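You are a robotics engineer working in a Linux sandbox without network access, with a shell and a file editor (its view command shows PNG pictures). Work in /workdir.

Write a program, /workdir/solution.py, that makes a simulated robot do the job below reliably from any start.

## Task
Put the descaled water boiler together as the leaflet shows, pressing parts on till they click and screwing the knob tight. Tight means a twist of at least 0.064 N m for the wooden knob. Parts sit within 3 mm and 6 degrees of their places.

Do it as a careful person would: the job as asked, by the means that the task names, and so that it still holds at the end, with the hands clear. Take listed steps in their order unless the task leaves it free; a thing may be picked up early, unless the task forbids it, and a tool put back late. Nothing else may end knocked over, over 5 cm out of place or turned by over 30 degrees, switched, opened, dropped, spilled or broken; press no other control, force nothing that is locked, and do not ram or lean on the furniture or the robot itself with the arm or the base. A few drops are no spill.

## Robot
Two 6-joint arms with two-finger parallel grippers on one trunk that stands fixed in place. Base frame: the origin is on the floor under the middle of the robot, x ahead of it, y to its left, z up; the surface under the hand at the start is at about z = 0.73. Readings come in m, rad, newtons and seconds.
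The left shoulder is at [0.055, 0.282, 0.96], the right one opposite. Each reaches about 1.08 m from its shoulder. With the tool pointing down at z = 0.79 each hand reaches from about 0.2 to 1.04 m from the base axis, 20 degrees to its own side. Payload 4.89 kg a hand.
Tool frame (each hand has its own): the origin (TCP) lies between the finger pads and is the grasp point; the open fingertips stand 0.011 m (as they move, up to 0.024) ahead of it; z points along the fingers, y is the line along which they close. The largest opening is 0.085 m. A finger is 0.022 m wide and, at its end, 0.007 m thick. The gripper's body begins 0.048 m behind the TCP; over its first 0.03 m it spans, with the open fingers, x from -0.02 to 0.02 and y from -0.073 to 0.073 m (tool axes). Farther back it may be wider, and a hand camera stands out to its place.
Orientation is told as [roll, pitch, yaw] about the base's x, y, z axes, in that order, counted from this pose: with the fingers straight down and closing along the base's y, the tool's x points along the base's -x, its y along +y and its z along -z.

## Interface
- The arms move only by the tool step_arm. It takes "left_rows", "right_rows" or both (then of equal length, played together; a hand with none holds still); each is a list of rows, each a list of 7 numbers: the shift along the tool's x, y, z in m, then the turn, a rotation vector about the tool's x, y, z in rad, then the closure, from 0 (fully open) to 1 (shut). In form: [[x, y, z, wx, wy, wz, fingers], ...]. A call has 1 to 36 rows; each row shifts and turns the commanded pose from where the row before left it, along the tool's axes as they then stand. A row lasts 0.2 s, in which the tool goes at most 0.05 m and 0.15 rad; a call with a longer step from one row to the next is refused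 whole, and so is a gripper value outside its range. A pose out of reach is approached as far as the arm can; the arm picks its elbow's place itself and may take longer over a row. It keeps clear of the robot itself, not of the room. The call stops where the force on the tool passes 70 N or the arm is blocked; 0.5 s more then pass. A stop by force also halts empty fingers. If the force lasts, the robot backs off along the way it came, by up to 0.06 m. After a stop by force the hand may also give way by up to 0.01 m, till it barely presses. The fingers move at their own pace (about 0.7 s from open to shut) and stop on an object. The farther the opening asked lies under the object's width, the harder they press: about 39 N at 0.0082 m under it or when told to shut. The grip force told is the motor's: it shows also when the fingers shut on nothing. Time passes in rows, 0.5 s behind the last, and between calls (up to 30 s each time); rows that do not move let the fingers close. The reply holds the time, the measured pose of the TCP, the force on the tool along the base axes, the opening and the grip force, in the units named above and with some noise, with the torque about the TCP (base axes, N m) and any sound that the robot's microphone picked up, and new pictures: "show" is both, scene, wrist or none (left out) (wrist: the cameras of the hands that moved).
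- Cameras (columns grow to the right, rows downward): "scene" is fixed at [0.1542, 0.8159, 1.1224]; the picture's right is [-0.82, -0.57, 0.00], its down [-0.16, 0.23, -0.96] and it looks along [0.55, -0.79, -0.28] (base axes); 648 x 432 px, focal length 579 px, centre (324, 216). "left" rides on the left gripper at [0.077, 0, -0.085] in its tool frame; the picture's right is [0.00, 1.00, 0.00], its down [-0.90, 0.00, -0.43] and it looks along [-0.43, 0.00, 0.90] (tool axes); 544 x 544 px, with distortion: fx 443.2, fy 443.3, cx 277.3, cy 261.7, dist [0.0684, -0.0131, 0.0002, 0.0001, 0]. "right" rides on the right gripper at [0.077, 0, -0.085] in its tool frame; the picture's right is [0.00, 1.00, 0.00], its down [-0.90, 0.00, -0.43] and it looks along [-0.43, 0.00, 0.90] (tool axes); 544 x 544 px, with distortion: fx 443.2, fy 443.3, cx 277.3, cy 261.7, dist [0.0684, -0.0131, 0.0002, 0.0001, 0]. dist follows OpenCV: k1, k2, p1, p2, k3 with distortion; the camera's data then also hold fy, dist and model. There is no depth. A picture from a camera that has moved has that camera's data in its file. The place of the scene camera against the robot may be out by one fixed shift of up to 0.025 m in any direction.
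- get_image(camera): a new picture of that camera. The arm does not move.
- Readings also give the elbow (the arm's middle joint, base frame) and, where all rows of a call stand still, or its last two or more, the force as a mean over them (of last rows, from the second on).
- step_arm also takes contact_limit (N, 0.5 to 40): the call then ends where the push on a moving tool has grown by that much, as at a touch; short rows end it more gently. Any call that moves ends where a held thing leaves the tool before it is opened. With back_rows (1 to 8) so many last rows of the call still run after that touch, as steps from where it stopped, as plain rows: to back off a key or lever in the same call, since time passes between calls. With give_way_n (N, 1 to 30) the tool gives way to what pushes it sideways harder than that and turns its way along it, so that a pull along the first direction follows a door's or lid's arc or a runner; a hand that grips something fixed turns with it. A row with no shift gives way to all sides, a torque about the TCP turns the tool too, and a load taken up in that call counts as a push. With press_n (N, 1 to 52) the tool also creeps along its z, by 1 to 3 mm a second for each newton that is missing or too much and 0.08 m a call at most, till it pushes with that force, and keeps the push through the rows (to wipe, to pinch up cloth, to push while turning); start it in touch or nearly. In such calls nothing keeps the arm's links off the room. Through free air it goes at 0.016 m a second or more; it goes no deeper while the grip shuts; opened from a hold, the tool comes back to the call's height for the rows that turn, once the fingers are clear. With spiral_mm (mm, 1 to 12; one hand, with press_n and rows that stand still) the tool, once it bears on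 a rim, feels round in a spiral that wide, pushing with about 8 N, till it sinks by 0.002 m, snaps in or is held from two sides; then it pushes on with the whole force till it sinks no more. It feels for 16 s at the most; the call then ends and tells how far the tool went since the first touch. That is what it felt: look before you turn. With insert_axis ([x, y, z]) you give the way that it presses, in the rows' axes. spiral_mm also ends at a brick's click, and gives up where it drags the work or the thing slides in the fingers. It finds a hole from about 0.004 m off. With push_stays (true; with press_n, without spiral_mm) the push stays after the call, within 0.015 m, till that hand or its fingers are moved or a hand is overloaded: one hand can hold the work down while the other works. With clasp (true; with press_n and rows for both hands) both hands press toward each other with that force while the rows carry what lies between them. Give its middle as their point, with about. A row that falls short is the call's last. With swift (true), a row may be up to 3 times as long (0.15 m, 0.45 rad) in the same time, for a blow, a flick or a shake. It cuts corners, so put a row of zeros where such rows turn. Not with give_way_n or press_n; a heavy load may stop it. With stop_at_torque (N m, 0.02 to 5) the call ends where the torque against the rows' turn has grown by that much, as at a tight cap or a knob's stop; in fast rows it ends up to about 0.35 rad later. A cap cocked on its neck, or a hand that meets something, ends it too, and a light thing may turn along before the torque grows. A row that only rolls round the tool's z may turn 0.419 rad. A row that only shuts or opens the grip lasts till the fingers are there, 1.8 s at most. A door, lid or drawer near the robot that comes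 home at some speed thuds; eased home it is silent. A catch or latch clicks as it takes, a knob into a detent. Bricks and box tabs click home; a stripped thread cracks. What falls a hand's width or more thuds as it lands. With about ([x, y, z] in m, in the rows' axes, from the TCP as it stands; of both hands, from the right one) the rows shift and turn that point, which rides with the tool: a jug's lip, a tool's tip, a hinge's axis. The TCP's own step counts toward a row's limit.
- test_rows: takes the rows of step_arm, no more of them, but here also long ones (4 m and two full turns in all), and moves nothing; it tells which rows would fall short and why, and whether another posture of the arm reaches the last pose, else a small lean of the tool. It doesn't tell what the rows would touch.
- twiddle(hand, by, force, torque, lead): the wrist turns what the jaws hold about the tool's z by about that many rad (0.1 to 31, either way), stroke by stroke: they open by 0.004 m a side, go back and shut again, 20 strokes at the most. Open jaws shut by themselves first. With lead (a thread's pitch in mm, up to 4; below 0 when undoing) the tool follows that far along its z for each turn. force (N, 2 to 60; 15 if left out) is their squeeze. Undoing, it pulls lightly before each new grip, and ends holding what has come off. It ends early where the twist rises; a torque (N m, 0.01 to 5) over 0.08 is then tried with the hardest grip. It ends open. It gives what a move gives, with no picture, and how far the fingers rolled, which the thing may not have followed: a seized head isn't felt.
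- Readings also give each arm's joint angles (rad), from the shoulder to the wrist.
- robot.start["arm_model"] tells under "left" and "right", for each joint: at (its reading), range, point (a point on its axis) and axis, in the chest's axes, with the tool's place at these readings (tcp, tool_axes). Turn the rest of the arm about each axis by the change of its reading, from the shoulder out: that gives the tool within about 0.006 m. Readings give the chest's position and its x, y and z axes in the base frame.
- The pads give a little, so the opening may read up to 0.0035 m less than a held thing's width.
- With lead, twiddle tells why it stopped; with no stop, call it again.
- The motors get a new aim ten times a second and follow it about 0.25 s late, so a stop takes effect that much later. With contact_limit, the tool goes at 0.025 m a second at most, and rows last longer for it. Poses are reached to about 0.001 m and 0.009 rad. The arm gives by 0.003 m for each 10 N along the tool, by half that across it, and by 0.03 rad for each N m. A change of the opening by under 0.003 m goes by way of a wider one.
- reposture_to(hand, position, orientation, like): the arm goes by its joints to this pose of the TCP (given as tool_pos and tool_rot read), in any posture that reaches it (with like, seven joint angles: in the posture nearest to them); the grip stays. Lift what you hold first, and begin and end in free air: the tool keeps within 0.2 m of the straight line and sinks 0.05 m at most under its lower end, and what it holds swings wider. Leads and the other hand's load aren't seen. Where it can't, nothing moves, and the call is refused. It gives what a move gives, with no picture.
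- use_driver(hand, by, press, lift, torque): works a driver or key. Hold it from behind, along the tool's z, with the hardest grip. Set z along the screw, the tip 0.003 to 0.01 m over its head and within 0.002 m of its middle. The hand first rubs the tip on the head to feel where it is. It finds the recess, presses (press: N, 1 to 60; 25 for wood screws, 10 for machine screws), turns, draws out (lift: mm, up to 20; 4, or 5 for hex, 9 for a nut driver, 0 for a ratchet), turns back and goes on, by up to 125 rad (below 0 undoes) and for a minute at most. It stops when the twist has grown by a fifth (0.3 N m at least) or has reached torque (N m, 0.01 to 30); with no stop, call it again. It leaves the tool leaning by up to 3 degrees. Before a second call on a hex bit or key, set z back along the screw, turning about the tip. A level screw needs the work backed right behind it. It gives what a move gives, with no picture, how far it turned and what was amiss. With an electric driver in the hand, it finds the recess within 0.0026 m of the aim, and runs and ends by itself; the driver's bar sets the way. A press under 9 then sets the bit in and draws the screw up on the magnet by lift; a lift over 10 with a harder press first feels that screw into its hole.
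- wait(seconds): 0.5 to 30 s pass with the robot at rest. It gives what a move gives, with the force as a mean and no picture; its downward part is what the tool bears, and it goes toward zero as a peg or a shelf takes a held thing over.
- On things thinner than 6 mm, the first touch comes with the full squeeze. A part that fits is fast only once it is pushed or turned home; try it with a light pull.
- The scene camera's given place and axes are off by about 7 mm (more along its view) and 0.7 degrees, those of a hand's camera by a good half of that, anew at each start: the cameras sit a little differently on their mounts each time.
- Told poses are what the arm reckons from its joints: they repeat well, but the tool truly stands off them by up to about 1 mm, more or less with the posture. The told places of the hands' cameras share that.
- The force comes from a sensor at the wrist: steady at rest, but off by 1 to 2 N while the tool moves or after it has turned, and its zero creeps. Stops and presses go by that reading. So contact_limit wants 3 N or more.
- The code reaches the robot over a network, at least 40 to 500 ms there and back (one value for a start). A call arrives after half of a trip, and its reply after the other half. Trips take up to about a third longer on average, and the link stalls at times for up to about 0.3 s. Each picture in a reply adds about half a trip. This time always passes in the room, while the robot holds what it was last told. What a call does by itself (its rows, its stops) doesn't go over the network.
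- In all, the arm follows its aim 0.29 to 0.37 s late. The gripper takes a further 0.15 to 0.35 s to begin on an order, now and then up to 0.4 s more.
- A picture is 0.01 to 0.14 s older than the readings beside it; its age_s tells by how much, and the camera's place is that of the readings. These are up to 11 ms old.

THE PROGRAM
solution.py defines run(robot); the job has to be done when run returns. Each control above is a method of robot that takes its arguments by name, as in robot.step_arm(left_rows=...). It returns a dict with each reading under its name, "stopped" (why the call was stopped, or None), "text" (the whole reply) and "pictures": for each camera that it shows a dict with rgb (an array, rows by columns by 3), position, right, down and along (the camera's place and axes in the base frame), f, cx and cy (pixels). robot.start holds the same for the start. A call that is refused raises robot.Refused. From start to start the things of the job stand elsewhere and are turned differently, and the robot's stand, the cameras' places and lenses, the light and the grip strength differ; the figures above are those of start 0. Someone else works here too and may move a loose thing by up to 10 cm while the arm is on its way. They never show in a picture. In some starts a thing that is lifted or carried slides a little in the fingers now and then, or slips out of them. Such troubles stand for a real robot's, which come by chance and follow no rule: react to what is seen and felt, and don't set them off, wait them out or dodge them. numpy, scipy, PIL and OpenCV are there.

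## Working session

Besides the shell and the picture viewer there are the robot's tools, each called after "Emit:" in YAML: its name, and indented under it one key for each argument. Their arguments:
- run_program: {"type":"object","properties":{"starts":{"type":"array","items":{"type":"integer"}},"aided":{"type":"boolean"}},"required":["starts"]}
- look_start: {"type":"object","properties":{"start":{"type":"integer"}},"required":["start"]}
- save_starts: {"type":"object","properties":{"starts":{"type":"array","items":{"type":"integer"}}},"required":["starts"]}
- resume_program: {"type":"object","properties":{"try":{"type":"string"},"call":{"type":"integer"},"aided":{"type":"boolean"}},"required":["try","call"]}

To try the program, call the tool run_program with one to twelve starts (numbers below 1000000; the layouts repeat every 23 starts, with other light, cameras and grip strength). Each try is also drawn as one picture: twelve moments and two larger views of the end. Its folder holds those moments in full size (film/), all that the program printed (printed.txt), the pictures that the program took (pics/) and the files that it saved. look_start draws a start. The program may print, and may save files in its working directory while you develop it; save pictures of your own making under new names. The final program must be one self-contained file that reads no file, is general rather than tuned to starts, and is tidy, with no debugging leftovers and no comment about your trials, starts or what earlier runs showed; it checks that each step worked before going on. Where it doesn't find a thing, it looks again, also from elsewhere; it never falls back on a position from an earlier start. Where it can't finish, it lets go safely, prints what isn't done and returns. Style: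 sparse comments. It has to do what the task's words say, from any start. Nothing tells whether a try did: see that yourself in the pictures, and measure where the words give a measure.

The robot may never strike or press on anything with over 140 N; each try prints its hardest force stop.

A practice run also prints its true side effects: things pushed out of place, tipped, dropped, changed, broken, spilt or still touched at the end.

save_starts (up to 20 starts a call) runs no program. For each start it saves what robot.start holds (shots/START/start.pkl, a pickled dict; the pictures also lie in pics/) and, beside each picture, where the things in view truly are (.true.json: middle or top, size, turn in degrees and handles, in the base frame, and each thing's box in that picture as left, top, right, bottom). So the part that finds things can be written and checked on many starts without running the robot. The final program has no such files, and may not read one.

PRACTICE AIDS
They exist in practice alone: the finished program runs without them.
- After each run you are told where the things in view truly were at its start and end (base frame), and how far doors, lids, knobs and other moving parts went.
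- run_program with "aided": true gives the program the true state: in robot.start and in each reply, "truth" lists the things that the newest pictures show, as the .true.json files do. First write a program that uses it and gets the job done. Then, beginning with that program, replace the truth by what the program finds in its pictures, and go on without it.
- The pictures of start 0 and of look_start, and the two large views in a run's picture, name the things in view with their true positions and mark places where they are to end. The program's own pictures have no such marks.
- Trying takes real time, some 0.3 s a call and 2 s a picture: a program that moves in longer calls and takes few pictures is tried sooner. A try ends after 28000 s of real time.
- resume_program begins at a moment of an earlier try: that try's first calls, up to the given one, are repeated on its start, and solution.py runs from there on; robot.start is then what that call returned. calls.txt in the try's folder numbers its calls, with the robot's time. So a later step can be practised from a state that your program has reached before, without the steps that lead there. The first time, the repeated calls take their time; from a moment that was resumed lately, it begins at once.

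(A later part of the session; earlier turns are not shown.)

Emit:
run_program:
  starts: [0,29,31,33,34,35,36,38,39,17,20,22]
  aided: true

```text
start 0: the program ran to its end; ended at 873 s after 346 calls; force stops 0; side effects: none; picture: runs/021_start0/film.png
truly, at the start (base frame, m): water boiler body middle [0.633, 0.011, 0.8], turned -88.0 degrees; scale filter middle [0.487, 0.128, 0.742], turned 81.0 degrees; steam tube middle [0.522, 0.21, 0.789], turned -91.0 degrees; water boiler handle middle [0.577, -0.187, 0.75], turned -91.0 degrees; switch cover middle [0.617, -0.373, 0.747], turned 101.0 degrees; lamp lens middle [0.693, -0.347, 0.748], turned -142.0 degrees; water boiler lid middle [0.689, 0.342, 0.756], turned -67.0 degrees; wooden knob middle [0.57, 0.35, 0.749], turned -152.0 degrees; boiler handle board middle [0.591, -0.239, 0.738], turned -91.0 degrees; boiler lid board middle [0.594, 0.298, 0.744], turned -91.0 degrees; water boiler leaflet middle [0.996, 0.241, 0.863], turned -91.0 degrees; kettle lid middle [0.99, -0.306, 0.924], turned to -0.0 degrees (shut 0.0, open 82.0); cup middle [0.864, -0.117, 0.767], turned -86.0 degrees; silver sachet middle [0.837, 0.048, 0.733]; saucer middle [0.863, -0.1, 0.741], turned -90.0 degrees
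truly, at the end (base frame, m): water boiler body middle [0.689, 0.049, 0.8], turned -94.0 degrees; water boiler handle middle [0.682, -0.049, 0.807], turned -94.0 degrees; switch cover middle [0.681, -0.055, 0.872], turned 86.0 degrees; water boiler lid middle [0.686, 0.048, 0.886], turned -97.0 degrees; wooden knob middle [0.57, 0.35, 0.749], turned -152.0 degrees
truly, parts that move: kettle lid turns from 0 (shut) to 82 (open) degrees: -0 at the start, -0 to -0 on the way, -0 at the end; kettle switch turns from 0 (shut) to 14 (open) degrees: 0 at the start, 0 to 0 on the way, 0 at the end
trying again: the scale filter slipped out of the fingers
trying again: the lamp lens does not go in
trying again: the lid slipped out of the fingers
giving up: the lid is not to be found; not fitted: lid, knob
fitted 5 pics 140 cpu 250

start 29: the simulator could not run this start; take another

start 31: the simulator could not run this start; take another

start 33: the program did not end by itself; ended at 36 s after 27 calls; force stops 0; side effects: none; picture: runs/021_start33/film.png
truly, at the start (base frame, m): water boiler body middle [0.661, 0.088, 0.8], turned 25.0 degrees; scale filter middle [0.725, 0.305, 0.742], turned 24.0 degrees; steam tube middle [0.569, 0.28, 0.789], turned -94.0 degrees; water boiler handle middle [0.632, -0.171, 0.75], turned -81.0 degrees; switch cover middle [0.726, -0.231, 0.747], turned -85.0 degrees; lamp lens middle [0.54, -0.283, 0.748], turned -120.0 degrees; water boiler lid middle [0.604, 0.434, 0.756], turned 139.0 degrees; wooden knob middle [0.685, 0.283, 0.749], turned -129.0 degrees; boiler lid board middle [0.646, 0.364, 0.744], turned -94.0 degrees; boiler handle board middle [0.656, -0.22, 0.738],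 turned -81.0 degrees; cup middle [0.914, -0.067, 0.767], turned -86.0 degrees
truly, at the end (base frame, m): water boiler body middle [0.661, 0.088, 0.8], turned 25.0 degrees; scale filter middle [0.725, 0.305, 0.742], turned 24.0 degrees; steam tube middle [0.569, 0.28, 0.789], turned -94.0 degrees; water boiler handle middle [0.632, -0.171, 0.75], turned -81.0 degrees; switch cover middle [0.726, -0.231, 0.747], turned -85.0 degrees; lamp lens middle [0.54, -0.283, 0.748], turned -120.0 degrees; water boiler lid middle [0.604, 0.434, 0.756], turned 139.0 degrees; wooden knob middle [0.685, 0.283, 0.749], turned -129.0 degrees; boiler lid board middle [0.646, 0.364, 0.744], turned -94.0 degrees
truly, parts that move: kettle lid turns from 0 (shut) to 82 (open) degrees: -0 at the start, -0 to -0 on the way, -0 at the end; kettle switch turns from 0 (shut) to 14 (open) degrees: 0 at the start, 0 to 0 on the way, 0 at the end

start 34: the program did not end by itself; ended at 59 s after 29 calls; force stops 0; side effects: none; picture: runs/021_start34/film.png
truly, at the start (base frame, m): water boiler body middle [0.736, 0.104, 0.8], turned 82.0 degrees; scale filter middle [0.793, 0.455, 0.737], turned -88.0 degrees; steam tube middle [0.576, 0.3, 0.789], turned -90.0 degrees; water boiler handle middle [0.625, -0.101, 0.75], turned -91.0 degrees; switch cover middle [0.795, -0.235, 0.739], turned 94.0 degrees; lamp lens middle [0.509, 0.045, 0.737], turned -17.0 degrees; water boiler lid middle [0.666, 0.517, 0.756], turned -96.0 degrees; wooden knob middle [0.764, 0.261, 0.749], turned 80.0 degrees; boiler handle board middle [0.64, -0.153, 0.738], turned -91.0 degrees; boiler lid board middle [0.645, 0.39, 0.744], turned -90.0 degrees
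truly, at the end (base frame, m): water boiler body middle [0.736, 0.104, 0.8], turned 82.0 degrees; scale filter middle [0.793, 0.455, 0.737], turned -88.0 degrees; steam tube middle [0.576, 0.3, 0.789], turned -90.0 degrees; water boiler handle middle [0.625, -0.101, 0.75], turned -91.0 degrees; switch cover middle [0.795, -0.235, 0.739], turned 94.0 degrees; lamp lens middle [0.509, 0.045, 0.737], turned -17.0 degrees; water boiler lid middle [0.666, 0.517, 0.756], turned -96.0 degrees; wooden knob middle [0.764, 0.261, 0.749], turned 80.0 degrees; silver sachet middle [0.895, 0.115, 0.736]; cup middle [0.914, -0.017, 0.767], turned -86.0 degrees; saucer middle [0.913, 0.0, 0.741], turned -90.0 degrees; boiler handle board middle [0.64, -0.153, 0.738], turned -91.0 degrees; boiler lid board middle [0.645, 0.39, 0.744], turned -90.0 degrees; water boiler leaflet middle [1.006, 0.361, 0.863], turned -90.0 degrees; serving board middle [0.715, 0.113, 0.55], turned -90.0 degrees; kettle lid middle [1.04, -0.206, 0.924], turned to -0.0 degrees (shut 0.0, open 82.0)
truly, parts that move: kettle lid turns from 0 (shut) to 82 (open) degrees: -0 at the start, -0 to -0 on the way, -0 at the end

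start 35: the program ran to its end; ended at 545 s after 220 calls; force stops 0; side effects: none; picture: runs/021_start35/film.png
truly, at the start (base frame, m): water boiler body middle [0.741, -0.005, 0.8], turned -176.0 degrees; scale filter middle [0.706, 0.211, 0.742], turned -99.0 degrees; steam tube middle [0.615, 0.159, 0.789], turned -89.0 degrees; water boiler handle middle [0.704, -0.208, 0.75], turned -98.0 degrees; switch cover middle [0.819, -0.211, 0.747], turned 156.0 degrees; lamp lens middle [0.619, -0.156, 0.748], turned 172.0 degrees; water boiler lid middle [0.829, 0.217, 0.755], turned 55.0 degrees; wooden knob middle [0.659, 0.416, 0.745], turned 175.0 degrees; boiler handle board middle [0.712, -0.262, 0.738], turned -98.0 degrees; boiler lid board middle [0.684, 0.25, 0.744], turned -89.0 degrees
truly, at the end (base frame, m): scale filter middle [0.59, 0.34, 0.742], turned 180.0 degrees; water boiler handle middle [0.704, -0.208, 0.75], turned -98.0 degrees
trying again: the scale filter slipped out of the fingers
giving up: too many tries; not fitted: scale filter, steam tube, handle, switch cover, lamp lens, lid, knob
fitted 0 pics 81 cpu 231

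start 36: the program ran to its end; ended at 736 s after 228 calls; force stops 0; side effects: none; picture: runs/021_start36/film.png
truly, at the start (base frame, m): water boiler body middle [0.74, -0.018, 0.8], turned -135.0 degrees; scale filter middle [0.563, 0.406, 0.739], turned -56.0 degrees; steam tube middle [0.618, 0.174, 0.789], turned -89.0 degrees; water boiler handle middle [0.689, -0.245, 0.75], turned -90.0 degrees; switch cover middle [0.803, -0.254, 0.747], turned 20.0 degrees; lamp lens middle [0.585, -0.224, 0.748], turned -140.0 degrees; water boiler lid middle [0.74, 0.35, 0.756], turned 105.0 degrees; wooden knob middle [0.721, 0.21, 0.749], turned 117.0 degrees; boiler lid board middle [0.688, 0.265, 0.744], turned -89.0 degrees; boiler handle board middle [0.704, -0.297, 0.738], turned -90.0 degrees
truly, at the end (base frame, m): water boiler body middle [0.736, -0.021, 0.8], turned -147.0 degrees; water boiler handle middle [0.654, -0.075, 0.807], turned -147.0 degrees; switch cover middle [0.649, -0.079, 0.872], turned 33.0 degrees; lamp lens middle [0.674, -0.062, 0.872], turned -106.0 degrees; water boiler lid middle [0.737, -0.021, 0.882], turned 78.0 degrees; wooden knob middle [0.737, -0.021, 0.903], turned 95.0 degrees
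truly, parts that move: kettle lid turns from 0 (shut) to 82 (open) degrees: -0 at the start, -0 to -0 on the way, -0 at the end
fitted 7 pics 65 cpu 107

start 38: the program ran to its end; ended at 1324 s after 465 calls; force stops 0; side effects: none; picture: runs/021_start38/film.png
truly, at the start (base frame, m): water boiler body middle [0.8, -0.072, 0.8], turned 172.0 degrees; scale filter middle [0.6, 0.209, 0.742], turned -15.0 degrees; steam tube middle [0.706, 0.092, 0.789], turned -81.0 degrees; water boiler handle middle [0.756, -0.306, 0.75], turned -92.0 degrees; switch cover middle [0.86, -0.409, 0.747], turned 88.0 degrees; lamp lens middle [0.771, -0.382, 0.748], turned 36.0 degrees; water boiler lid middle [0.892, 0.291, 0.755], turned -78.0 degrees; wooden knob middle [0.878, 0.149, 0.749], turned -16.0 degrees; boiler lid board middle [0.761, 0.192, 0.744], turned -81.0 degrees; boiler handle board middle [0.77, -0.359, 0.738], turned -92.0 degrees
truly, at the end (base frame, m): water boiler body middle [0.705, -0.092, 0.8], turned 117.0 degrees; water boiler handle middle [0.659, -0.005, 0.807], turned 118.0 degrees; switch cover middle [0.656, 0.001, 0.872], turned 118.0 degrees; lamp lens middle [0.67, -0.026, 0.872], turned -21.0 degrees; water boiler lid middle [0.705, -0.093, 0.882], turned 99.0 degrees; wooden knob middle [0.705, -0.093, 0.907], turned -12.0 degrees
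truly, parts that move: kettle lid turns from 0 (shut) to 82 (open) degrees: -0 at the start, -0 to -0 on the way, -0 at the end
trying again: the lid slipped out of the fingers
trying again: the lid slipped out of the fingers
trying again: the knob did not go home
giving up: the knob is not to be found; not fitted: knob
fitted 6 pics 187 cpu 349

start 39: the program ran to its end; ended at 985 s after 332 calls; force stops 0; side effects: none; picture: runs/021_start39/film.png
truly, at the start (base frame, m): water boiler body middle [0.781, -0.1, 0.8], turned -93.0 degrees; scale filter middle [0.686, 0.244, 0.742], turned -134.0 degrees; steam tube middle [0.679, 0.099, 0.789], turned -92.0 degrees; water boiler handle middle [0.772, -0.327, 0.75], turned -91.0 degrees; switch cover middle [0.899, -0.466, 0.747], turned 65.0 degrees; lamp lens middle [0.716, -0.396, 0.748], turned 101.0 degrees; water boiler lid middle [0.848, 0.13, 0.756], turned 43.0 degrees; wooden knob middle [0.64, 0.063, 0.749], turned 91.0 degrees; boiler handle board middle [0.786, -0.38, 0.738], turned -91.0 degrees; boiler lid board middle [0.752, 0.187, 0.744], turned -92.0 degrees
truly, at the end (base frame, m): water boiler body middle [0.721, -0.041, 0.8], turned -152.0 degrees; water boiler handle middle [0.633, -0.087, 0.807], turned -152.0 degrees; switch cover middle [0.628, -0.09, 0.872], turned 28.0 degrees; lamp lens middle [0.655, -0.076, 0.872], turned 143.0 degrees; water boiler lid middle [0.722, -0.041, 0.882], turned 26.0 degrees; wooden knob middle [0.657, 0.117, 0.749], turned 99.0 degrees
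truly, parts that move: kettle lid turns from 0 (shut) to 82 (open) degrees: -0 at the start, -0 to -0 on the way, -0 at the end; kettle switch turns from 0 (shut) to 14 (open) degrees: 0 at the start, 0 to 0 on the way, 0 at the end
trying again: the fingers met something at the knob
trying again: the fingers met something at the knob
trying again: the fingers met something at the knob
trying again: the fingers met something at the knob
trying again: the fingers met something at the knob
trying again: the fingers met something at the knob
trying again: the fingers met something at the knob
trying again: the fingers met something at the knob
trying again: the fingers met something at the knob
trying again: the fingers met something at the knob
giving up: too many tries; not fitted: knob
fitted 6 pics 96 cpu 123

start 17: the program ran to its end; ended at 1284 s after 428 calls; force stops 0; side effects: none; picture: runs/021_start17/film.png
truly, at the start (base frame, m): water boiler body middle [0.701, -0.029, 0.8], turned 78.0 degrees; scale filter middle [0.655, 0.118, 0.742], turned 23.0 degrees; steam tube middle [0.571, 0.174, 0.789], turned -95.0 degrees; water boiler handle middle [0.659, -0.242, 0.75], turned -91.0 degrees; switch cover middle [0.775, -0.217, 0.747], turned -1.0 degrees; lamp lens middle [0.511, -0.236, 0.74], turned 38.0 degrees; water boiler lid middle [0.739, 0.347, 0.756], turned 2.0 degrees; wooden knob middle [0.689, 0.183, 0.749], turned -150.0 degrees; boiler handle board middle [0.674, -0.294, 0.738], turned -91.0 degrees; boiler lid board middle [0.648, 0.258, 0.744], turned -95.0 degrees; cup middle [0.914, -0.167, 0.767], turned -86.0 degrees; saucer middle [0.913, -0.15, 0.741], turned -90.0 degrees; water boiler leaflet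 middle [0.993, 0.192, 0.863], turned -74.0 degrees; silver sachet middle [0.887, -0.002, 0.733]
truly, at the end (base frame, m): water boiler body middle [0.654, -0.027, 0.8], turned 163.0 degrees; water boiler handle middle [0.56, 0.002, 0.807], turned 162.0 degrees; switch cover middle [0.554, 0.004, 0.872], turned -18.0 degrees; lamp lens middle [0.583, -0.005, 0.872], turned 24.0 degrees; water boiler lid middle [0.656, -0.028, 0.882], turned -45.0 degrees; wooden knob middle [0.656, -0.028, 0.903], turned 68.0 degrees
truly, parts that move: kettle lid turns from 0 (shut) to 82 (open) degrees: -0 at the start, -0 to -0 on the way, -0 at the end
trying again: the switch cover has moved
trying again: the knob slipped out of the fingers
fitted 7 pics 156 cpu 268

start 20: the program ran to its end; ended at 446 s after 175 calls; force stops 0; side effects: none; picture: runs/021_start20/film.png
truly, at the start (base frame, m): water boiler body middle [0.724, 0.026, 0.8], turned -91.0 degrees; scale filter middle [0.773, 0.247, 0.742], turned -58.0 degrees; steam tube middle [0.643, 0.181, 0.789], turned -90.0 degrees; water boiler handle middle [0.688, -0.206, 0.75], turned -88.0 degrees; switch cover middle [0.872, -0.344, 0.743], turned -172.0 degrees; lamp lens middle [0.578, -0.168, 0.748], turned -90.0 degrees; water boiler lid middle [0.852, 0.371, 0.756], turned -106.0 degrees; wooden knob middle [0.768, 0.163, 0.749], turned -124.0 degrees; boiler handle board middle [0.705, -0.258, 0.738], turned -88.0 degrees; boiler lid board middle [0.712, 0.271, 0.744], turned -90.0 degrees
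truly, at the end (base frame, m): water boiler body middle [0.724, 0.026, 0.8], turned -92.0 degrees; scale filter middle [0.724, 0.058, 0.825], turned -92.0 degrees; steam tube middle [0.723, -0.002, 0.805], turned -165.0 degrees; water boiler handle middle [0.721, -0.072, 0.807], turned -92.0 degrees; switch cover middle [0.872, -0.344, 0.743], turned -172.0 degrees; lamp lens middle [0.578, -0.168, 0.748], turned -90.0 degrees; water boiler lid middle [0.852, 0.371, 0.756], turned -106.0 degrees; wooden knob middle [0.768, 0.163, 0.749], turned -124.0 degrees
truly, parts that move: kettle lid turns from 0 (shut) to 82 (open) degrees: -0 at the start, -0 to -0 on the way, -0 at the end
trying again: there is no way to take the switch cover
trying again: there is no way to take the switch cover
trying again: there is no way to take the switch cover
trying again: there is no way to take the switch cover
trying again: there is no way to take the switch cover
trying again: there is no way to take the switch cover
trying again: there is no way to take the switch cover
trying again: there is no way to take the switch cover
trying again: there is no way to take the switch cover
trying again: there is no way to take the switch cover
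giving up: too many tries; not fitted: switch cover, lamp lens, lid, knob
fitted 3 pics 62 cpu 119

start 22: the program ran to its end; ended at 864 s after 341 calls; force stops 0; side effects: none; picture: runs/021_start22/film.png
truly, at the start (base frame, m): water boiler body middle [0.741, 0.011, 0.8], turned 169.0 degrees; scale filter middle [0.755, 0.126, 0.742], turned 169.0 degrees; steam tube middle [0.639, 0.171, 0.789], turned -91.0 degrees; water boiler handle middle [0.708, -0.24, 0.75], turned -96.0 degrees; switch cover middle [0.723, -0.461, 0.738], turned -7.0 degrees; lamp lens middle [0.579, -0.386, 0.748], turned 66.0 degrees; water boiler lid middle [0.852, 0.283, 0.756], turned 18.0 degrees; wooden knob middle [0.87, 0.127, 0.745], turned 99.0 degrees; boiler handle board middle [0.718, -0.293, 0.738], turned -96.0 degrees; boiler lid board middle [0.71, 0.259, 0.744], turned -91.0 degrees; cup middle [0.964, -0.167, 0.767], turned -86.0 degrees
truly, at the end (base frame, m): water boiler body middle [0.679, -0.043, 0.8], turned 167.0 degrees; water boiler handle middle [0.583, -0.022, 0.807], turned 167.0 degrees; switch cover middle [0.577, -0.021, 0.872], turned 168.0 degrees; lamp lens middle [0.607, -0.027, 0.872], turned 69.0 degrees; water boiler lid middle [0.681, -0.044, 0.882], turned 6.0 degrees; wooden knob middle [0.619, 0.151, 0.753], turned 92.0 degrees
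truly, parts that move: kettle lid turns from 0 (shut) to 82 (open) degrees: -0 at the start, -0 to -0 on the way, -0 at the end
trying again: the fingers missed the body
trying again: the body has moved
trying again: the fingers met something at the knob
trying again: the fingers met something at the knob
trying again: the fingers met something at the knob
trying again: the fingers met something at the knob
trying again: the fingers met something at the knob
trying again: the fingers met something at the knob
trying again: the fingers met something at the knob
trying again: the fingers met something at the knob
trying again: the fingers met something at the knob
giving up: too many tries; not fitted: knob
fitted 6 pics 117 cpu 158
```

```bash
cd /workdir; ls runs/021_start33 | tr '\n' ' ' | cut -c1-600; echo; for s in 33 34; do cat runs/021_start$s/printed.txt | tail -5; tail -3 runs/021_start$s/log.txt; tail -2 runs/021_start$s/calls.txt; done; ls runs | grep 021; free -m
```

```text
calls.txt film film.png log.txt pics printed.txt solution.py v000.pkl v001.pkl v002.pkl v003.pkl v004.pkl v005.pkl v006.pkl v007.pkl v008.pkl v009.pkl v010.pkl v011.pkl v012.pkl v013.pkl v014.pkl v015.pkl v016.pkl v017.pkl 

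0 spot lamp lens [ 0.538 -0.28   0.75 ] 0.68 3
0 spot switch cover [ 0.727 -0.232  0.75 ] 0.55 3
0 spot switch cover [0.634 0.497 0.75 ] 0.17 3
26 34.6 s get_image
27 35.2 s get_image
0 spot lamp lens [0.451 0.374 0.75 ] 0.05 2
0 spot switch cover [ 0.793 -0.235  0.75 ] 0.66 3
55    mv l 5  [0.3998 0.5405 1.0808] err [-0.2  0.5  0.8] 0 F [0. 0. 0.] gap 85.1  
28 55.2 s step_arm
29 59.2 s step_arm
021_start0
021_start17
021_start20
021_start22
021_start29
021_start31
021_start33
021_start34
021_start35
021_start36
021_start38
021_start39
               total        used        free      shared  buff/cache   available
Mem:            3984         363        3377          13         468        3620
Swap:              0           0           0
```

```bash
cd /workdir; W=150 ./lg 21 0 | grep -v " body \| direct"
```

```text
0 pads 0.92
0 pads 0.82
74 awkward 0.85
84 close scale filter 24 [(0.42, -0.0), (0.37, -0.1), (0.3, 0.1), (0.3, 0.0)] 1 [0.4541 0.1241 0.7494] [-9.5 92.4 64.3] TRUTH [ 0.6 -1.2  2. ] tilt 92
98 close scale filter 26 [(0.66, 0.0), (0.65, 0.0), (0.54, 0.0), (0.46, -0.0)] 1 [0.4538 0.1253 0.7472] [-8.9 89.7 57.9] TRUTH [ 0.4 -0.1  0.5] tilt 8
98 detour 4.74 [0.5363 0.409  0.7396] [180.   68.8   0. ]
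98 plan ('left', array([-15.8,  -0. ,  32.8]), array([1., 0., 0.]), array([ 0.13,  0.84, -0.53]), array([0.08, 0.53, 0.85]))
98 awkward 0.85
113 hover 28 0.68 [-0.1 -0.4]
127 TROUBLE the scale filter slipped out of the fingers
221 close scale filter 47 [(0.79, 0.4), (0.73, 0.4), (0.69, 0.4), (0.33, 0.0)] 1 [0.513  0.4025 0.7396] [18.9 68.8  0. ] TRUTH [1.1 0.4 0.9] tilt 68.8
221 plan ('left', array([-3.1,  0. , 68.3]), array([ 0.5 ,  0.  , -0.87]), array([-0.59, -0.2 , -0.78]), array([-0.74, -0.25,  0.63]))
231 hover 49 0.8 [0.2 0.6]
243 in hand 50 0.51 [-0.1  0.   1.1] [-0. -3.  0.] TRUTH [-0.1  0.8  1.2] tilt 3.3/3
246 in hand 51 0.52 [-0.3  0.   0.4] [-0.  -0.4  0. ] TRUTH [0.8 1.1 1.2] tilt 0.6/0
252 probe [0. 0.] [ 0.4 -0.3 47.7] short 33.1 
255 probe [1.2 0. ] [ 0.8 -0.5 47.8] short 33.1 
261 probe [0.6 1. ] [ 0.7  0.9 34. ] short 33.1 
268 sits 52 0.65 [0.2 0.1 0.3]
277 push 8 0.2 
287 close steam tube 53 [(0.68, 1.0), (0.62, 1.0), (0.35, 0.0), (0.33, -0.0)] 0.89 [0.5216 0.2088 0.7389] -0.0 TRUTH [-0.4 -1.2  1.4] tilt 0.0/0
287 plan ('left', array([  0.,   0., 109.]), array([ 0.,  0., -1.]), array([-0., -0., -1.]), array([-0.97,  0.26,  0.  ]))
294 hover 55 0.68 [0.3 0.8]
305 in hand 56 0.7 [-0.1 -0.   0. ] [-0.2 -0.2 -0. ] TRUTH [-0.1 -0.5  0.7] tilt 0.1/0
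312 in hand 57 0.64 [ 0.2 -0.   0. ] [-0.1 -0.2 -0. ] TRUTH [ 0.6 -0.1  0.9] tilt 0.3/0
321 probe [0. 0.] [ 0.  -0.1  1.3] short 1.0 snap
342 close handle 58 [(0.53, 0.0), (0.5, 0.0), (0.46, 0.0), (0.45, 0.0)] 1 [ 0.5021 -0.0852  0.7494] [ -1.2  90.  -90. ] TRUTH [-0.3  0.4 -0.6] tilt 90
342 plan ('right', array([128.1, -13. ,  92.1]), array([-0.02,  0.71, -0.71]), array([-0.71,  0.04, -0.71]), array([-0.71,  0.04,  0.71]))
351 hover 60 0.51 [ 0.4 -0.1]
364 in hand 61 0.45 [-1.1 -0.  -0.1] [-0.1  0.8  0. ] TRUTH [ 0.2 -0.2  0.9] tilt 0.6/0
378 aside 62 0.71 [ 0.2 -0.4 -0.1] [ 0.1 -0.9 -0. ] TRUTH [ 1.  -0.8  0.9] tilt 1.0/1
381 aside 63 0.72 [ 0.2 -0.5  0.1] [-0.1 -0.   0.1] TRUTH [ 0.6 -0.7  0.6] tilt 0.3/0
387 probe [0. 0.] [-0.  -0.2 10.9] short 1.0 
392 probe [1.2 0. ] [ 0.5  0.2 15.5] short 1.0 
400 probe [0. 0.] [ 0.4  0.2 14.9] short 1.0 
403 spiral [-0.  -0.3  0.4] snap
422 close switch cover 64 [(0.5, 1.0), (0.49, 1.0), (0.46, 1.0), (0.45, 1.0)] 1 [ 0.6174 -0.3727  0.7372] -79.6 TRUTH [ 0.4  0.3 -0.3] tilt 0.0/0
422 plan ('right', array([ 0. ,  0. , 32.4]), array([ 0.,  0., -1.]), array([-0.,  0., -1.]), array([-0.98, -0.18,  0.  ]))
431 hover 66 0.6 [-0.   0.1]
440 in hand 67 0.29 [ 0.9 -0.1  0.1] [0.  0.7 0. ] TRUTH [-1.8 -0.6  0.6] tilt 0.8/0
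445 in hand 68 0.44 [-1.8 -0.1 -0.1] [ 0.  -0.5 -0. ] TRUTH [ 1.2 -0.2 -0.2] tilt 0.4/1
449 probe [0. 0.] [0.1 0.3 9.2] short 1.7 
453 probe [1.2 0. ] [ 0.7 -0.8  7.5] short 1.7 
456 spiral [ 0.6 -1.8  1.5] snap
470 close lamp lens 69 [(0.67, 1.0), (0.65, 1.0), (0.62, 1.0), (0.61, 1.0)] 1 [ 0.6929 -0.3466  0.7372] -0.0 TRUTH [-0.1  0.4 -0.8] tilt 0.0/0
470 plan ('right', array([ 0. ,  0. , 32.2]), array([ 0.,  0., -1.]), array([ 0.,  0., -1.]), array([-1.,  0., -0.]))
478 hover 71 0.74 [0.3 0.3]
487 in hand 72 0.31 [-0.3 -0.3 -0. ] [0. 0. 0.] TRUTH [-0.1  1.   3.9] tilt 0.1/0
490 in hand 73 0.27 [-0.3 -0.  -0.1] [-0. -0.  0.] TRUTH [0.7 0.6 4. ] tilt 0.0/0
498 probe [0. 0.] [0.1 0.2 4.5] short 1.1 snap
503 probe [1.2 0. ] [ 1.3 -0.7  4.5] short 1.1 snappopsnap
507 probe [0.6 1. ] [ 0.4 -0.   7.7] short 1.1 snappopsnap
511 probe [0. 0.] [ 0.7 -1.   7.5] short 1.1 snappopsnap
529 spiral [-1.6 -3.2  4.3] snappopsnap
533 in hand 74 0.26 [ 0.8 -0.1  0.1] [-0.   0.1  0. ] TRUTH [0.1 0.6 4.1] tilt 0.3/0
537 in hand 75 0.32 [-0.5  0.1 -0.1] [-0.  0. -0.] TRUTH [0.6 1.  4.6] tilt 0.2/0
542 probe [0. 0.] [0.  0.2 4.6] short 1.1 snap
546 probe [1.2 0. ] [ 1.7 -1.3  7.5] short 1.1 snap
550 probe [0. 0.] [ 0.4 -0.7  7.9] short 1.1 snap
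555 spiral [ 0.7 -2.7  4.5] snap
555 TROUBLE the lamp lens does not go in
563 in hand 76 0.28 [-0. -0. -0.] [-0. -0.  0.] TRUTH [ 0.9 -0.3  4. ] tilt 0.3/0
581 close lamp lens 77 [(0.69, 1.0), (0.64, 1.0), (0.6, 1.0), (0.59, 1.0)] 1 [ 0.6921 -0.3453  0.738 ] -0.0 TRUTH [0.1 0.7 0. ] tilt 0.0/0
581 plan ('right', array([ 0. ,  0. , 32.2]), array([ 0.,  0., -1.]), array([-0., -0., -1.]), array([-1.,  0.,  0.]))
588 hover 79 0.74 [-0.2  0.3]
599 in hand 80 0.5 [-0.1 -0.3  0.1] [ 0.  -0.1  0. ] TRUTH [ 0.1 -0.7 -0.6] tilt 0.3/1
603 in hand 81 0.59 [-0.   0.   0.1] [-0.  -0.1 -0. ] TRUTH [ 0.5 -0.2 -0.5] tilt 0.4/1
609 probe [0. 0.] [ 0.1 -0.5  1.4] short 1.2 
614 sits 82 0.46 [ 0.1 -0.   1.3]
621 push 8 -0.1 snap
640 close lid 83 [(0.83, 1.0), (0.77, 1.0), (0.73, 1.0)] 1 [0.6892 0.342  0.7383] -0.1 TRUTH [0.2 0.  0.6] tilt 0.0/0
640 plan ('left', array([ 0. ,  0. , 43.3]), array([ 0.,  0., -1.]), array([-0.,  0., -1.]), array([-1.,  0.,  0.]))
645 hover 85 0.74 [0.1 0.1]
655 TROUBLE the lid slipped out of the fingers
802 LOST the lid is not to be found
```

```bash
cd /workdir; dmesg 2>/dev/null | grep -i "oom\|killed" | tail -8 | cut -c1-220; ls runs/021_start29 runs/021_start31 | tr '\n' ' '; ls -l --time-style=full-iso runs/021_start{0,29,31,33,34,35}/{v000.pkl,log.txt,calls.txt} 2>&1 | cut -c30-; ps aux --sort=-rss | head -5 | cut -c1-200
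```

```text
runs/021_start29: log.txt pics printed.txt solution.py v000.pkl v001.pkl v002.pkl v003.pkl v004.pkl v005.pkl v006.pkl v007.pkl v008.pkl v009.pkl v010.pkl v011.pkl v012.pkl v013.pkl v014.pkl v015.pkl v016.pkl v017.pkl v018.pkl v019.pkl v020.pkl  runs/021_start31: log.txt pics printed.txt solution.py v000.pkl v001.pkl v002.pkl v003.pkl v004.pkl v005.pkl v006.pkl v007.pkl v008.pkl v009.pkl v010.pkl v011.pkl v012.pkl v013.pkl v014.pkl v015.pkl v016.pkl v017.pkl tart29/calls.txt': No such file or directory
tart31/calls.txt': No such file or directory
40 1970-01-01 00:00:00.000000000 +0000 runs/021_start0/calls.txt
70 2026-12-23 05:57:37.698070802 +0000 runs/021_start0/log.txt
17 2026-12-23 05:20:06.604686431 +0000 runs/021_start0/v000.pkl
52 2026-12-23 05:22:43.641994266 +0000 runs/021_start29/log.txt
52 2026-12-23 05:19:08.670446724 +0000 runs/021_start29/v000.pkl
98 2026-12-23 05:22:37.741994050 +0000 runs/021_start31/log.txt
26 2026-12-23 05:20:03.521988414 +0000 runs/021_start31/v000.pkl
16 1970-01-01 00:00:00.000000000 +0000 runs/021_start33/calls.txt
88 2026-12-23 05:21:06.733990724 +0000 runs/021_start33/log.txt
80 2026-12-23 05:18:15.199676441 +0000 runs/021_start33/v000.pkl
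51 1970-01-01 00:00:00.000000000 +0000 runs/021_start34/calls.txt
46 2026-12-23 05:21:28.593991523 +0000 runs/021_start34/log.txt
57 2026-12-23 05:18:26.697539896 +0000 runs/021_start34/v000.pkl
39 1970-01-01 00:00:00.000000000 +0000 runs/021_start35/calls.txt
09 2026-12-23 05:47:52.434049411 +0000 runs/021_start35/log.txt
93 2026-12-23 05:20:00.375398772 +0000 runs/021_start35/v000.pkl
USER       PID %CPU %MEM    VSZ   RSS TTY      STAT START   TIME COMMAND
root         1  0.4  0.3  65696 13724 ?        S<Ll 00:21   1:31 /process_api --firecracker-init --addr 0.0.0.0:2024 --max-ws-buffer-size 32768 --block-local-connections --log-vsock-port 5002 --contro
agent    12285  0.0  0.1   7112  4228 ?        R    06:15   0:00 ps aux --sort=-rss
agent      444  0.0  0.0   6168  3628 ?        Ss   00:21   0:00 bash /dev/fd/3
```

```bash
cd /workdir; ./lg 21 0 113 130; ./lg 21 0 478 487;  ./lg 21 0 645 670 | head -12
```

```text
113    mv l 22  [0.4845 0.1071 0.7855] err [ 0.4  0.1 -0.2] 4 F [ 1.  7. -5.] gap 75.1  
113 hover 28 0.68 [-0.1 -0.4]
116    mv l 2 5 [0.4839 0.1065 0.7559] err [-0.  -0.1  0.2] 7 F [-1.  0. -0.] gap 75.1  
118    mv l 1  [0.4834 0.1072 0.7556] err [-0.5  0.6 -0.2] 4 F [ 0.  0. -0.] gap 66.0  
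120    mv l 3  [0.4838 0.1069 0.7911] err [0.1 0.1 0.4] 2 F [ 1.  1. -1.] gap 66.0  
127    mv l 29  [0.5119 0.3991 0.9189] err [  0.6  -9.7 133.2] 107 F [ -6. -12.   9.] gap 0.0 row 27 (left hand): the held thing left the tool; the co
127 TROUBLE the scale filter slipped out of the fingers
130    mv l 1  [0.5125 0.3998 0.9173] err [ 0.6  0.7 -1.6] 7 F [ -5. -11.  10.] gap 10.0  
478    mv r 14  [ 0.6926 -0.3463  0.7995] err [-0.3  0.3  0.1] 4 F [0. 1. 0.] gap 23.7  
478 hover 71 0.74 [0.3 0.3]
480    mv r 2 5 [ 0.6928 -0.3461  0.7697] err [-0.5  0.2  0.3] 3 F [ 0. -0. -0.] gap 23.7  
482    mv r 1  [ 0.6928 -0.3461  0.7697] err [-0.3  0.1  0.2] 2 F [ 0. -0. -0.] gap 14.0  
483    mv r 3  [ 0.6927 -0.3462  0.8045] err [-0.3 -0.  -0.1] 1 F [ 0. -1. -0.] gap 14.0  
487    mv r 16  [ 0.6857 -0.0108  0.9313] err [-1.3  0.3 -1.2] 4 F [-4.  1.  6.] gap 13.7  
487 in hand 72 0.31 [-0.3 -0.3 -0. ] [0. 0. 0.] TRUTH [-0.1  1.   3.9] tilt 0.1/0
487 body 72 0.5 [-0.2 -0.4] -0.1
645    mv l 11  [0.6894 0.3418 0.8115] err [ 0.2 -0.2 -0.2] 5 F [-4. -6.  4.] gap 37.2  
645 hover 85 0.74 [0.1 0.1]
648    mv l 2 5 [0.689  0.3418 0.7816] err [-0.3 -0.3 -0.1] 7 F [-0.  0. -0.] gap 37.2  
650    mv l 1  [0.689  0.3418 0.7818] err [-0.2 -0.2  0.2] 3 F [-0.  0. -0.] gap 27.6  
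651    mv l 3  [0.6891 0.3418 0.8168] err [-0.  -0.1  0.1] 3 F [ 0. -0. -2.] gap 27.6  
655    mv l 13  [0.6881 0.0503 0.9429] err [-0.8 -1.2 -0.6] 4 F [ 2.  2. -2.] gap 0.0 row 13 (left hand): the held thing left the tool; the commanded 
655 TROUBLE the lid slipped out of the fingers
659    mv l 1  [0.6882 0.0504 0.9427] err [-0.4 -0.1 -0.7] 3 F [ 1.  2. -2.] gap 10.0  
660    mv l 3  [0.6881 0.0504 0.9772] err [-0.3 -0.1 -0.9] 2 F [ 2.  2. -3.] gap 10.0  
666    mv l 22  [0.4001 0.5403 1.0809] err [0.1 0.3 0.9] 4 F [ 0. -0. -0.] gap 10.0  
666 boards ['[0.5942 0.2968 0.73  ] -1.3', '[ 0.591  -0.2388  0.73  ] -0.7'] body 0.42 [0.6897 0.0512 0.73  ] -94.2
```

```bash
cd /workdir; for s in 35 38 17; do echo == $s; grep -v " spot " runs/021_start$s/log.txt | grep -B5 "slipped" | cut -c1-130; done; echo; W=200 ./lg 21 35 | tail -42 | head -30
```

```text
== 35
100 hover 26 0.75 [-0.3  0.5]
104    mv l 2 5 [0.7031 0.1952 0.7783] err [ 0.2 -0.3 -0.3] 4 F [-0.  0. -0.] gap 45.2  
107    mv l 1  [0.7031 0.1952 0.7783] err [ 0.1 -0.2 -0.2] 2 F [ 0. -0.  0.] gap 36.0  
109    mv l 3  [0.7027 0.1954 0.8129] err [-0.3  0.1 -0.5] 1 F [ 0.  0. -1.] gap 27.9  
110    mv l 17  [0.7033 0.196  0.8122] err [ 129.7 -143.5   14.1] 1405 F [ 1.  1. -2.] gap 0.0 row 2 (left hand): the held thing l
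110 TROUBLE the scale filter slipped out of the fingers
== 38
585 hover 67 0.37 [ 1.  -0.1]
588    mv l 2 5 [0.882  0.2912 0.7782] err [ 0.1 -0.4  0.8] 2 F [-0. -0.  0.] gap 37.2  
589    mv l 1  [0.882  0.2912 0.7782] err [ 0.  -0.2  0.5] 3 F [ 0. -0. -0.] gap 27.6  
591    mv l 3  [0.8821 0.2913 0.8123] err [ 0.1 -0.  -0.6] 1 F [-0. -0. -2.] gap 27.6  
593    mv l 17  [0.8342 0.2997 0.9508] err [194.2  18.4 152.6] 812 F [ 0.  0. -0.] gap 0.0 row 7 (left hand): the held thing left 
593 TROUBLE the lid slipped out of the fingers
--
676    mv l 21  [0.8897 0.2897 0.8067] err [0.4 0.1 0.2] 4 F [3. 3. 1.] gap 36.8  
676 hover 88 0.4 [ 0.4 -0.4]
679    mv l 2 5 [0.8893 0.2894 0.7764] err [-0.4  0.2 -0.1] 5 F [ 0.  0. -0.] gap 36.8  
680    mv l 1  [0.8893 0.2894 0.7767] err [-0.3  0.1  0.2] 2 F [1. 0. 1.] gap 27.6  
682    mv l 3  [0.8892 0.2894 0.8109] err [-0.3  0.1 -0.7] 2 F [ 1.  0. -1.] gap 0.0  
682 TROUBLE the lid slipped out of the fingers
== 17
868    mv l 16  [0.6878 0.1832 0.7999] err [-0.6  0.5 -0.3] 8 F [ 0.  0. -1.] gap 38.4  
868 hover 120 0.67 [0.1 0.2]
870    mv l 2 5 [0.6882 0.1827 0.7707] err [-0.3 -0.2  0.5] 6 F [-0.  0.  0.] gap 38.4  
873    mv l 1  [0.6882 0.1829 0.7698] err [-0.2  0.1 -0.6] 4 F [-0.  0.  0.] gap 29.7  
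874    mv l 3  [0.6888 0.1834 0.8048] err [ 0.5  0.6 -0.4] 2 F [ 0. -0. -1.] gap 5.9  
874 TROUBLE the knob slipped out of the fingers

321 direct scale filter inf
321 detour 9.07 [0.623  0.3395 0.7396] [180.   68.8   0. ]
321 plan ('left', array([-18.4,   0. ,  59.9]), array([ 0.97,  0.  , -0.26]), array([-0.11, -0.  , -0.99]), array([-0.99, -0.  ,  0.11]))
321 awkward 0.87
334 hover 59 0.72 [-0.2 -0. ]
343 in hand 60 0.59 [-0.2  0.1  0. ] [ 0.  -0.1 -0.1] TRUTH [-0.5 -1.2  0.3] tilt 68.9/69
363 close scale filter 61 [(0.77, 0.4), (0.71, 0.4), (0.67, 0.4), (0.26, -0.0)] 1 [0.6234 0.339  0.7399] [179.9  68.8  -0. ] TRUTH [-0.5 -0.9  1.2] tilt 68.8/69
363 direct scale filter inf
363 detour 9.07 [0.623  0.3395 0.7396] [180.   68.8   0. ]
363 plan ('left', array([-18.4,   0. ,  59.9]), array([ 0.97,  0.  , -0.26]), array([-0.11,  0.  , -0.99]), array([-0.99,  0.  ,  0.11]))
363 awkward 0.87
375 hover 63 0.72 [-0.2 -0.2]
384 in hand 64 0.58 [-0.2 -0.   0.1] [-0.   0.1 -0.1] TRUTH [-0.3 -1.1  0.8] tilt 69.0/70
400 close scale filter 65 [(0.76, 0.4), (0.7, 0.3), (0.66, 0.3), (0.24, 0.0)] 1 [0.6232 0.3397 0.7396] [-180.    68.8   -0. ] TRUTH [-0.7 -0.3  0.9] tilt 68.8/69
400 direct scale filter inf
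400 detour 9.07 [0.623  0.3395 0.7396] [180.   68.8   0. ]
400 plan ('left', array([-18.4,   0. ,  59.9]), array([ 0.97,  0.  , -0.26]), array([-0.11, -0.  , -0.99]), array([-0.99, -0.  ,  0.11]))
400 awkward 0.87
412 hover 67 0.74 [-0.1 -0.3]
421 in hand 68 0.6 [-0.4  0.1 -0. ] [-0.  -0.4 -0.2] TRUTH [-0.3 -1.3  1. ] tilt 69.1/70
436 close scale filter 69 [(0.71, 0.4), (0.67, 0.3), (0.63, 0.3), (0.45, 0.4)] 1 [0.6231 0.3391 0.7397] [179.8  68.8  -0. ] TRUTH [-0.8 -0.7  1.1] tilt 68.8/69
436 direct scale filter inf
436 detour 9.07 [0.623  0.3395 0.7396] [180.   68.8   0. ]
436 plan ('left', array([-18.4,   0. ,  59.9]), array([ 0.97,  0.  , -0.26]), array([-0.11,  0.  , -0.99]), array([-0.99,  0.  ,  0.11]))
436 awkward 0.87
446 hover 71 0.72 [-0.5  0.4]
456 in hand 72 0.6 [-0.6  0.1 -0. ] [-0.  -0.3 -0.2] TRUTH [-1.  -0.3  1.1] tilt 69.2/70
471 close scale filter 73 [(0.75, 0.4), (0.71, 0.3), (0.67, 0.3), (0.66, 0.3)] 1 [0.6234 0.3397 0.7398] [-179.7   68.8   -0. ] TRUTH [-0.5 -0.5  1.1] tilt 68.8/69
471 direct scale filter inf
471 detour 9.07 [0.623  0.3395 0.7396] [180.   68.8   0. ]
```

```bash
cd /workdir; W=200 ./lg 21 38 | grep -v " body \| direct" | awk '$1>560' | cut -c1-170 | head -70
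```

```text
570 close lid 65 [(0.65, 1.0), (0.61, 1.0), (0.41, 1.0), (0.34, 1.0)] 1 [0.8896 0.2909 0.7363] [ 7.9  8.3 -8. ] TRUTH [ 0.3  0.2 -0.6] tilt 8.3/8
570 detour 4.26 [0.6473 0.2687 0.738 ] -60.0
570 plan ('left', array([-14.5,   0. ,  39.5]), array([ 0.87,  0.  , -0.5 ]), array([ 0.79, -0.01, -0.62]), array([-0.62, -0.02, -0.79]))
570 awkward 0.39
585 hover 67 0.37 [ 1.  -0.1]
593 TROUBLE the lid slipped out of the fingers
665 close lid 86 [(0.67, 1.0), (0.63, 1.0), (0.62, 1.0), (0.37, 1.0)] 1 [0.8987 0.2889 0.7355] [ 8.8  7.5 -8.6] TRUTH [ 0.1  0.2 -0.4] tilt 7.5/7
665 detour 4.28 [0.6473 0.2637 0.738 ] -60.0
665 plan ('left', array([-14.5,   0. ,  39.5]), array([ 0.87,  0.  , -0.5 ]), array([ 0.79, -0.01, -0.61]), array([-0.61, -0.02, -0.79]))
665 awkward 0.39
676 hover 88 0.4 [ 0.4 -0.4]
682 TROUBLE the lid slipped out of the fingers
759 close lid 107 [(0.66, 1.0), (0.62, 1.0), (0.36, 1.0)] 1 [0.9023 0.2891 0.7349] [ 8.5  7.  -8.5] TRUTH [-0.5  0.4 -1. ] tilt 7.0/7
759 detour 4.3 [0.6473 0.2687 0.738 ] -60.0
759 plan ('left', array([-14.5,   0. ,  39.5]), array([ 0.87,  0.  , -0.5 ]), array([ 0.8 , -0.01, -0.6 ]), array([-0.6 , -0.02, -0.8 ]))
759 awkward 0.39
770 hover 109 0.37 [1.3 0.1]
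780 in hand 110 0.28 [1.5 0.1 0.5] [ 0.   2.2 -0.2] TRUTH [-1.5  3.9 -1.2] tilt 2.3/2
798 close lid 111 [(0.73, 1.0), (0.67, 1.0), (0.63, 1.0), (0.62, 1.0)] 1 [0.6495 0.265  0.7374] 0.1 TRUTH [ 0.5  0.  -0.3] tilt 0.0/0
798 plan ('left', array([ 0. ,  0. , 43.3]), array([ 0.,  0., -1.]), array([-0.,  0., -1.]), array([-1., -0.,  0.]))
802 hover 113 0.66 [0.2 0.1]
814 in hand 114 0.34 [ 0.5 -0.1  0.4] [ 0.  -0.4 -0. ] TRUTH [-0.5 -0.5  2.7] tilt 0.4/0
817 in hand 115 0.39 [ 0.6 -0.   1.3] [ 0.  -1.4  0. ] TRUTH [-0.1  0.9  1.8] tilt 1.2/1
823 probe [0. 0.] [ 0.1 -0.6  3.2] short 1.0 
825 push 8 2.9 
827 push 20 2.0 snap
840 close knob 116 [(0.64, 1.0), (0.59, 1.0), (0.56, 1.0), (0.55, 1.0)] 1 [0.8781 0.149  0.7381] 0.0 TRUTH [0.1 0.  0.4] tilt 0.0/0
840 plan ('left', array([ 0. ,  0. , 32.9]), array([ 0.,  0., -1.]), array([ 0.,  0., -1.]), array([-0.97,  0.26, -0.  ]))
847 hover 118 0.61 [-0.3  0.1]
856 in hand 119 0.57 [-0.5 -0.   0.2] [-0.  -0.3  0. ] TRUTH [ 0.1  0.1 -0.3] tilt 0.3/1
859 in hand 120 0.58 [-0.2  0.1  0.3] [ 0.  -0.2 -0. ] TRUTH [ 0.  -0.  -0.8] tilt 0.2/1
863 probe [0. 0.] [ 0.  -0.5  7.4] short 1.0 
867 thread 2 7.2
872 pull [5.1, 6.7] [0.2 0.2 2.2]
875 twiddle [ -2.1267  -3.3362 205.0997]  12.497 
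933 twiddle [ -4.5267  -3.3362 197.1997] the grip shut on nothing 3.665 
969 TROUBLE the knob did not go home
1054 close knob 139 [(0.27, 0.1), (0.25, -0.1), (0.24, 0.1), (0.24, 0.0)] 0.95 [0.5459 0.1448 0.7414] [-1.6 86.1  0.1] TRUTH [-147.9  237.5 -164.8] tilt 86.1/0
1076 close knob 141 [(0.28, 0.1), (0.25, 0.0), (0.24, 0.1), (0.24, -0.0)] 0.98 [0.5459 0.1448 0.7414] [-1.1 86.2  0. ] TRUTH [-147.8  237.6 -164.8] tilt 86.2/0
1099 close knob 143 [(0.27, -0.1), (0.26, 0.1), (0.26, -0.1), (0.25, 0.0)] 0.99 [0.5683 0.1441 0.7462] [178.6  94.1  -0.1] TRUTH [-148.   237.4 -161.6] tilt 94.1/0
1195 close knob 163 [(0.16, -0.0), (0.16, -1.0), (0.15, 0.0), (0.14, 1.0)] 0.03 [ 0.5175 -0.5672  0.7431] [37.6 90.  -0. ] TRUTH [-178.5 -467.3 -163.9] tilt 90.0/0
1225 close knob 165 [(0.25, -0.0), (0.24, -0.0), (0.24, -0.1), (0.21, -0.0)] 1 [0.542  0.1538 0.7473] [-9.2 90.   0. ] TRUTH [-151.8  245.  -159.7] tilt 90.0/0
1238 close knob 167 [(0.23, -0.3), (0.21, -0.1), (0.2, -1.0), (0.19, 1.0)] 1 [0.5654 0.0326 0.7484] [178.7 104.6  -4.6] TRUTH [-150.6  125.9 -161.4] tilt 104.6/0
1257 LOST the knob is not to be found
```

```bash
cd /workdir; ./lg 21 38 859 970 | cut -c1-140; grep -n "twiddle" runs/021_start38/calls.txt; echo;  W=200 ./lg 21 39 | grep -v " body \| direct" | grep -A4 "close knob" | head -5;  grep -B4 -m1 "met something" runs/021_start39/log.txt | cut -c1-150;  W=200 ./lg 21 22 | grep -v " body \| direct" | grep -A5 "close knob" | head -12;  grep -B3 -m1 "met something" runs/021_start22/log.txt | cut -c1-150; grep boards runs/021_start{39,22}/log.txt
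```

```text
859    mv l 2 4 [ 0.7148 -0.062   0.9374] err [-0.2  0.4  0.2] 4 F [-1. -1. -0.] gap 29.6  
859 in hand 120 0.58 [-0.2  0.1  0.3] [ 0.  -0.2 -0. ] TRUTH [ 0.  -0.  -0.8] tilt 0.2/1
859 body 120 0.58 [ 0.1 -0. ] -0.0
861    mv l 2  [ 0.7145 -0.062   0.9363] err [-0.5  0.3  0.3] 4 F [-1. -1. -1.] gap 29.6  
863    mv l 14 3 [ 0.715  -0.0628  0.9319] err [ 0.  -0.5  6.4] 7 F [ 0. -0.  1.] gap 29.2 row 9 (left hand): the force on the tool changed 
863 probe [0. 0.] [ 0.  -0.5  7.4] short 1.0 
867    mv l 14  [ 0.7151 -0.0626  0.9317] err [ 0.2 -0.1 -0.2] 10 F [ 2. -2.  5.] gap 29.2  
867 thread 2 7.2
869    mv l 7  [ 0.7149 -0.0625  0.9318] err [-0.2  0.1 -1.4] 5 F [ 1.  0. -5.] gap 29.2  
872    mv l 8  [ 0.7153 -0.0624  0.9339] err [ 0.2  0.2 -2.3] 5 F [ 1.  0. -7.] gap 29.2  
872 pull [5.1, 6.7] [0.2 0.2 2.2]
873    mv l 1  [ 0.715  -0.0621  0.934 ] err [-0.1  0.5  2.3] 6 F [ 2.  1. -1.] gap 29.2  
874    mv l 1  [ 0.7142 -0.0629  0.9341] err [-0.8 -0.8  0.1] 9 F [1. 1. 0.] gap 39.6  
875    mv l 1 4 [ 0.7144 -0.0628  0.9259] err [-0.3 -0.4  0.2] 6 F [-1. -0.  1.] gap 39.6  
875 twiddle [ -2.1267  -3.3362 205.0997]  12.497 
933    mv l 1 4 [ 0.7131 -0.0657  0.926 ] err [0.1 0.  0.3] 0 F [-0.  0.  0.] gap 40.0  
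933 twiddle [ -4.5267  -3.3362 197.1997] the grip shut on nothing 3.665 
967    mv l 1  [ 0.7103 -0.0658  0.9272] err [-0.3 -0.1  0. ] 2 F [-2. -1. -0.] gap 10.0  
969    mv l 3  [ 0.7109 -0.0647  0.9619] err [ 0.2  0.4 -0.3] 2 F [-1. -0. -1.] gap 10.0  
969 TROUBLE the knob did not go home
347:347 929.6 s twiddle
349:349 965.8 s twiddle

566 close knob 64 [(0.22, -0.0), (0.21, 0.0), (0.2, 0.0), (0.16, -0.0)] 0.01 [0.6232 0.044  0.7534] [60.2 90.   0. ] TRUTH [-28.2 -63.2   4.4] tilt 90.0/0
576 close knob 66 [(0.69, 1.0), (0.66, 1.0), (0.62, 1.0), (0.61, 1.0)] 1 [0.6564 0.1164 0.7379] -0.0 TRUTH [-0.6 -0.6  0.2] tilt 0.0/0
576 plan ('right', array([ 0. ,  0. , 32.9]), array([ 0.,  0., -1.]), array([ 0.,  0., -1.]), array([-0.87, -0.5 , -0.  ]))
592 hover 68 0.67 [-0.4 -0.6]
597 TROUBLE the fingers met something at the knob
584    mv l 22  [0.4008 0.5389 1.0803] err [ 0.8 -1.1  0.3] 7 F [0. 0. 0.] gap 85.3  
592    mv r 32  [0.6575 0.1153 0.8004] err [ 1.1 -1.1 -0.3] 4 F [-2. -1. -1.] gap 38.8  
592 hover 68 0.67 [-0.4 -0.6]
597    mv r 2 5 [0.6562 0.1158 0.7755] err [ 0.2 -0.   4.8] 4 F [-0.  1.  0.] gap 38.8 row 2 (right hand): the force on the tool changed by as much as
597 TROUBLE the fingers met something at the knob
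622 close knob 86 [(0.62, -0.1), (0.58, -0.1), (0.57, -0.0), (0.4, 1.0)] 1 [0.858  0.1256 0.7453] [ 6.4 95.   0. ] TRUTH [-0.8 -0.1 -0.7] tilt 95.0/96
622 detour 11.63 [0.6028 0.144  0.7528] [ 0. 90.  0.]
622 plan ('left', array([-20. ,   0. ,  10.3]), array([0.97, 0.  , 0.26]), array([ 0.17,  0.02, -0.98]), array([-0.98, -0.11, -0.17]))
622 awkward 0.09
630 hover 88 0.58 [ 0.3 -0. ]
639 in hand 89 0.64 [-0.8 -0.   0.2] [0.  0.2 0. ] TRUTH [-0.  -0.8 -0.8] tilt 90.1/91
657 close knob 90 [(0.63, -0.1), (0.6, -0.1), (0.6, -0.2), (0.59, -0.0)] 1 [0.6043 0.144  0.7543] [-0.1 97.9  0.6] TRUTH [-0.5 -0.  -0.2] tilt 97.9/96
657 detour 2.6 [0.6141 0.144  0.738 ] 180.0
657 plan ('left', array([13.2,  0. , 28.9]), array([-0.71,  0.  , -0.71]), array([-0.8,  0. , -0.6]), array([-0.6,  0. ,  0.8]))
666 hover 92 0.56 [-0.  -0.2]
669 TROUBLE the fingers met something at the knob
681 close knob 93 [(0.62, -0.1), (0.58, -0.0), (0.58, -0.1), (0.56, -0.1)] 1 [0.6046 0.1452 0.7529] [-1.5 95.  -0. ] TRUTH [-0.2 -0.1 -1.1] tilt 95.0/96
666    mv l 18  [0.6344 0.1444 0.7935] err [-0.3  0.4  0.1] 1 F [-0. -2.  0.] gap 38.4  
666 hover 92 0.56 [-0.  -0.2]
669    mv l 2 5 [0.6343 0.1431 0.767 ] err [-0.4 -0.7  3.6] 4 F [-0.  0.  0.] gap 38.4 row 2 (left hand): the force on the tool changed by as much as 
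669 TROUBLE the fingers met something at the knob
runs/021_start39/log.txt:0 boards ['[0.7503 0.1866 0.73  ] -2.0', '[ 0.786  -0.3801  0.73  ] -1.2'] body 0.72 [ 0.7817 -0.0981  0.73  ] -93.5
runs/021_start22/log.txt:0 boards ['[ 0.7179 -0.2933  0.73  ] -5.7', '[0.7093 0.2574 0.73  ] -1.3'] body 0.65 [0.7418 0.0103 0.73  ] 169.1
runs/021_start22/log.txt:127 boards ['[ 0.7179 -0.2931  0.73  ] -5.7', '[0.7088 0.2577 0.73  ] -1.2'] body 0.73 [ 0.6808 -0.0444  0.73  ] 167.5
```

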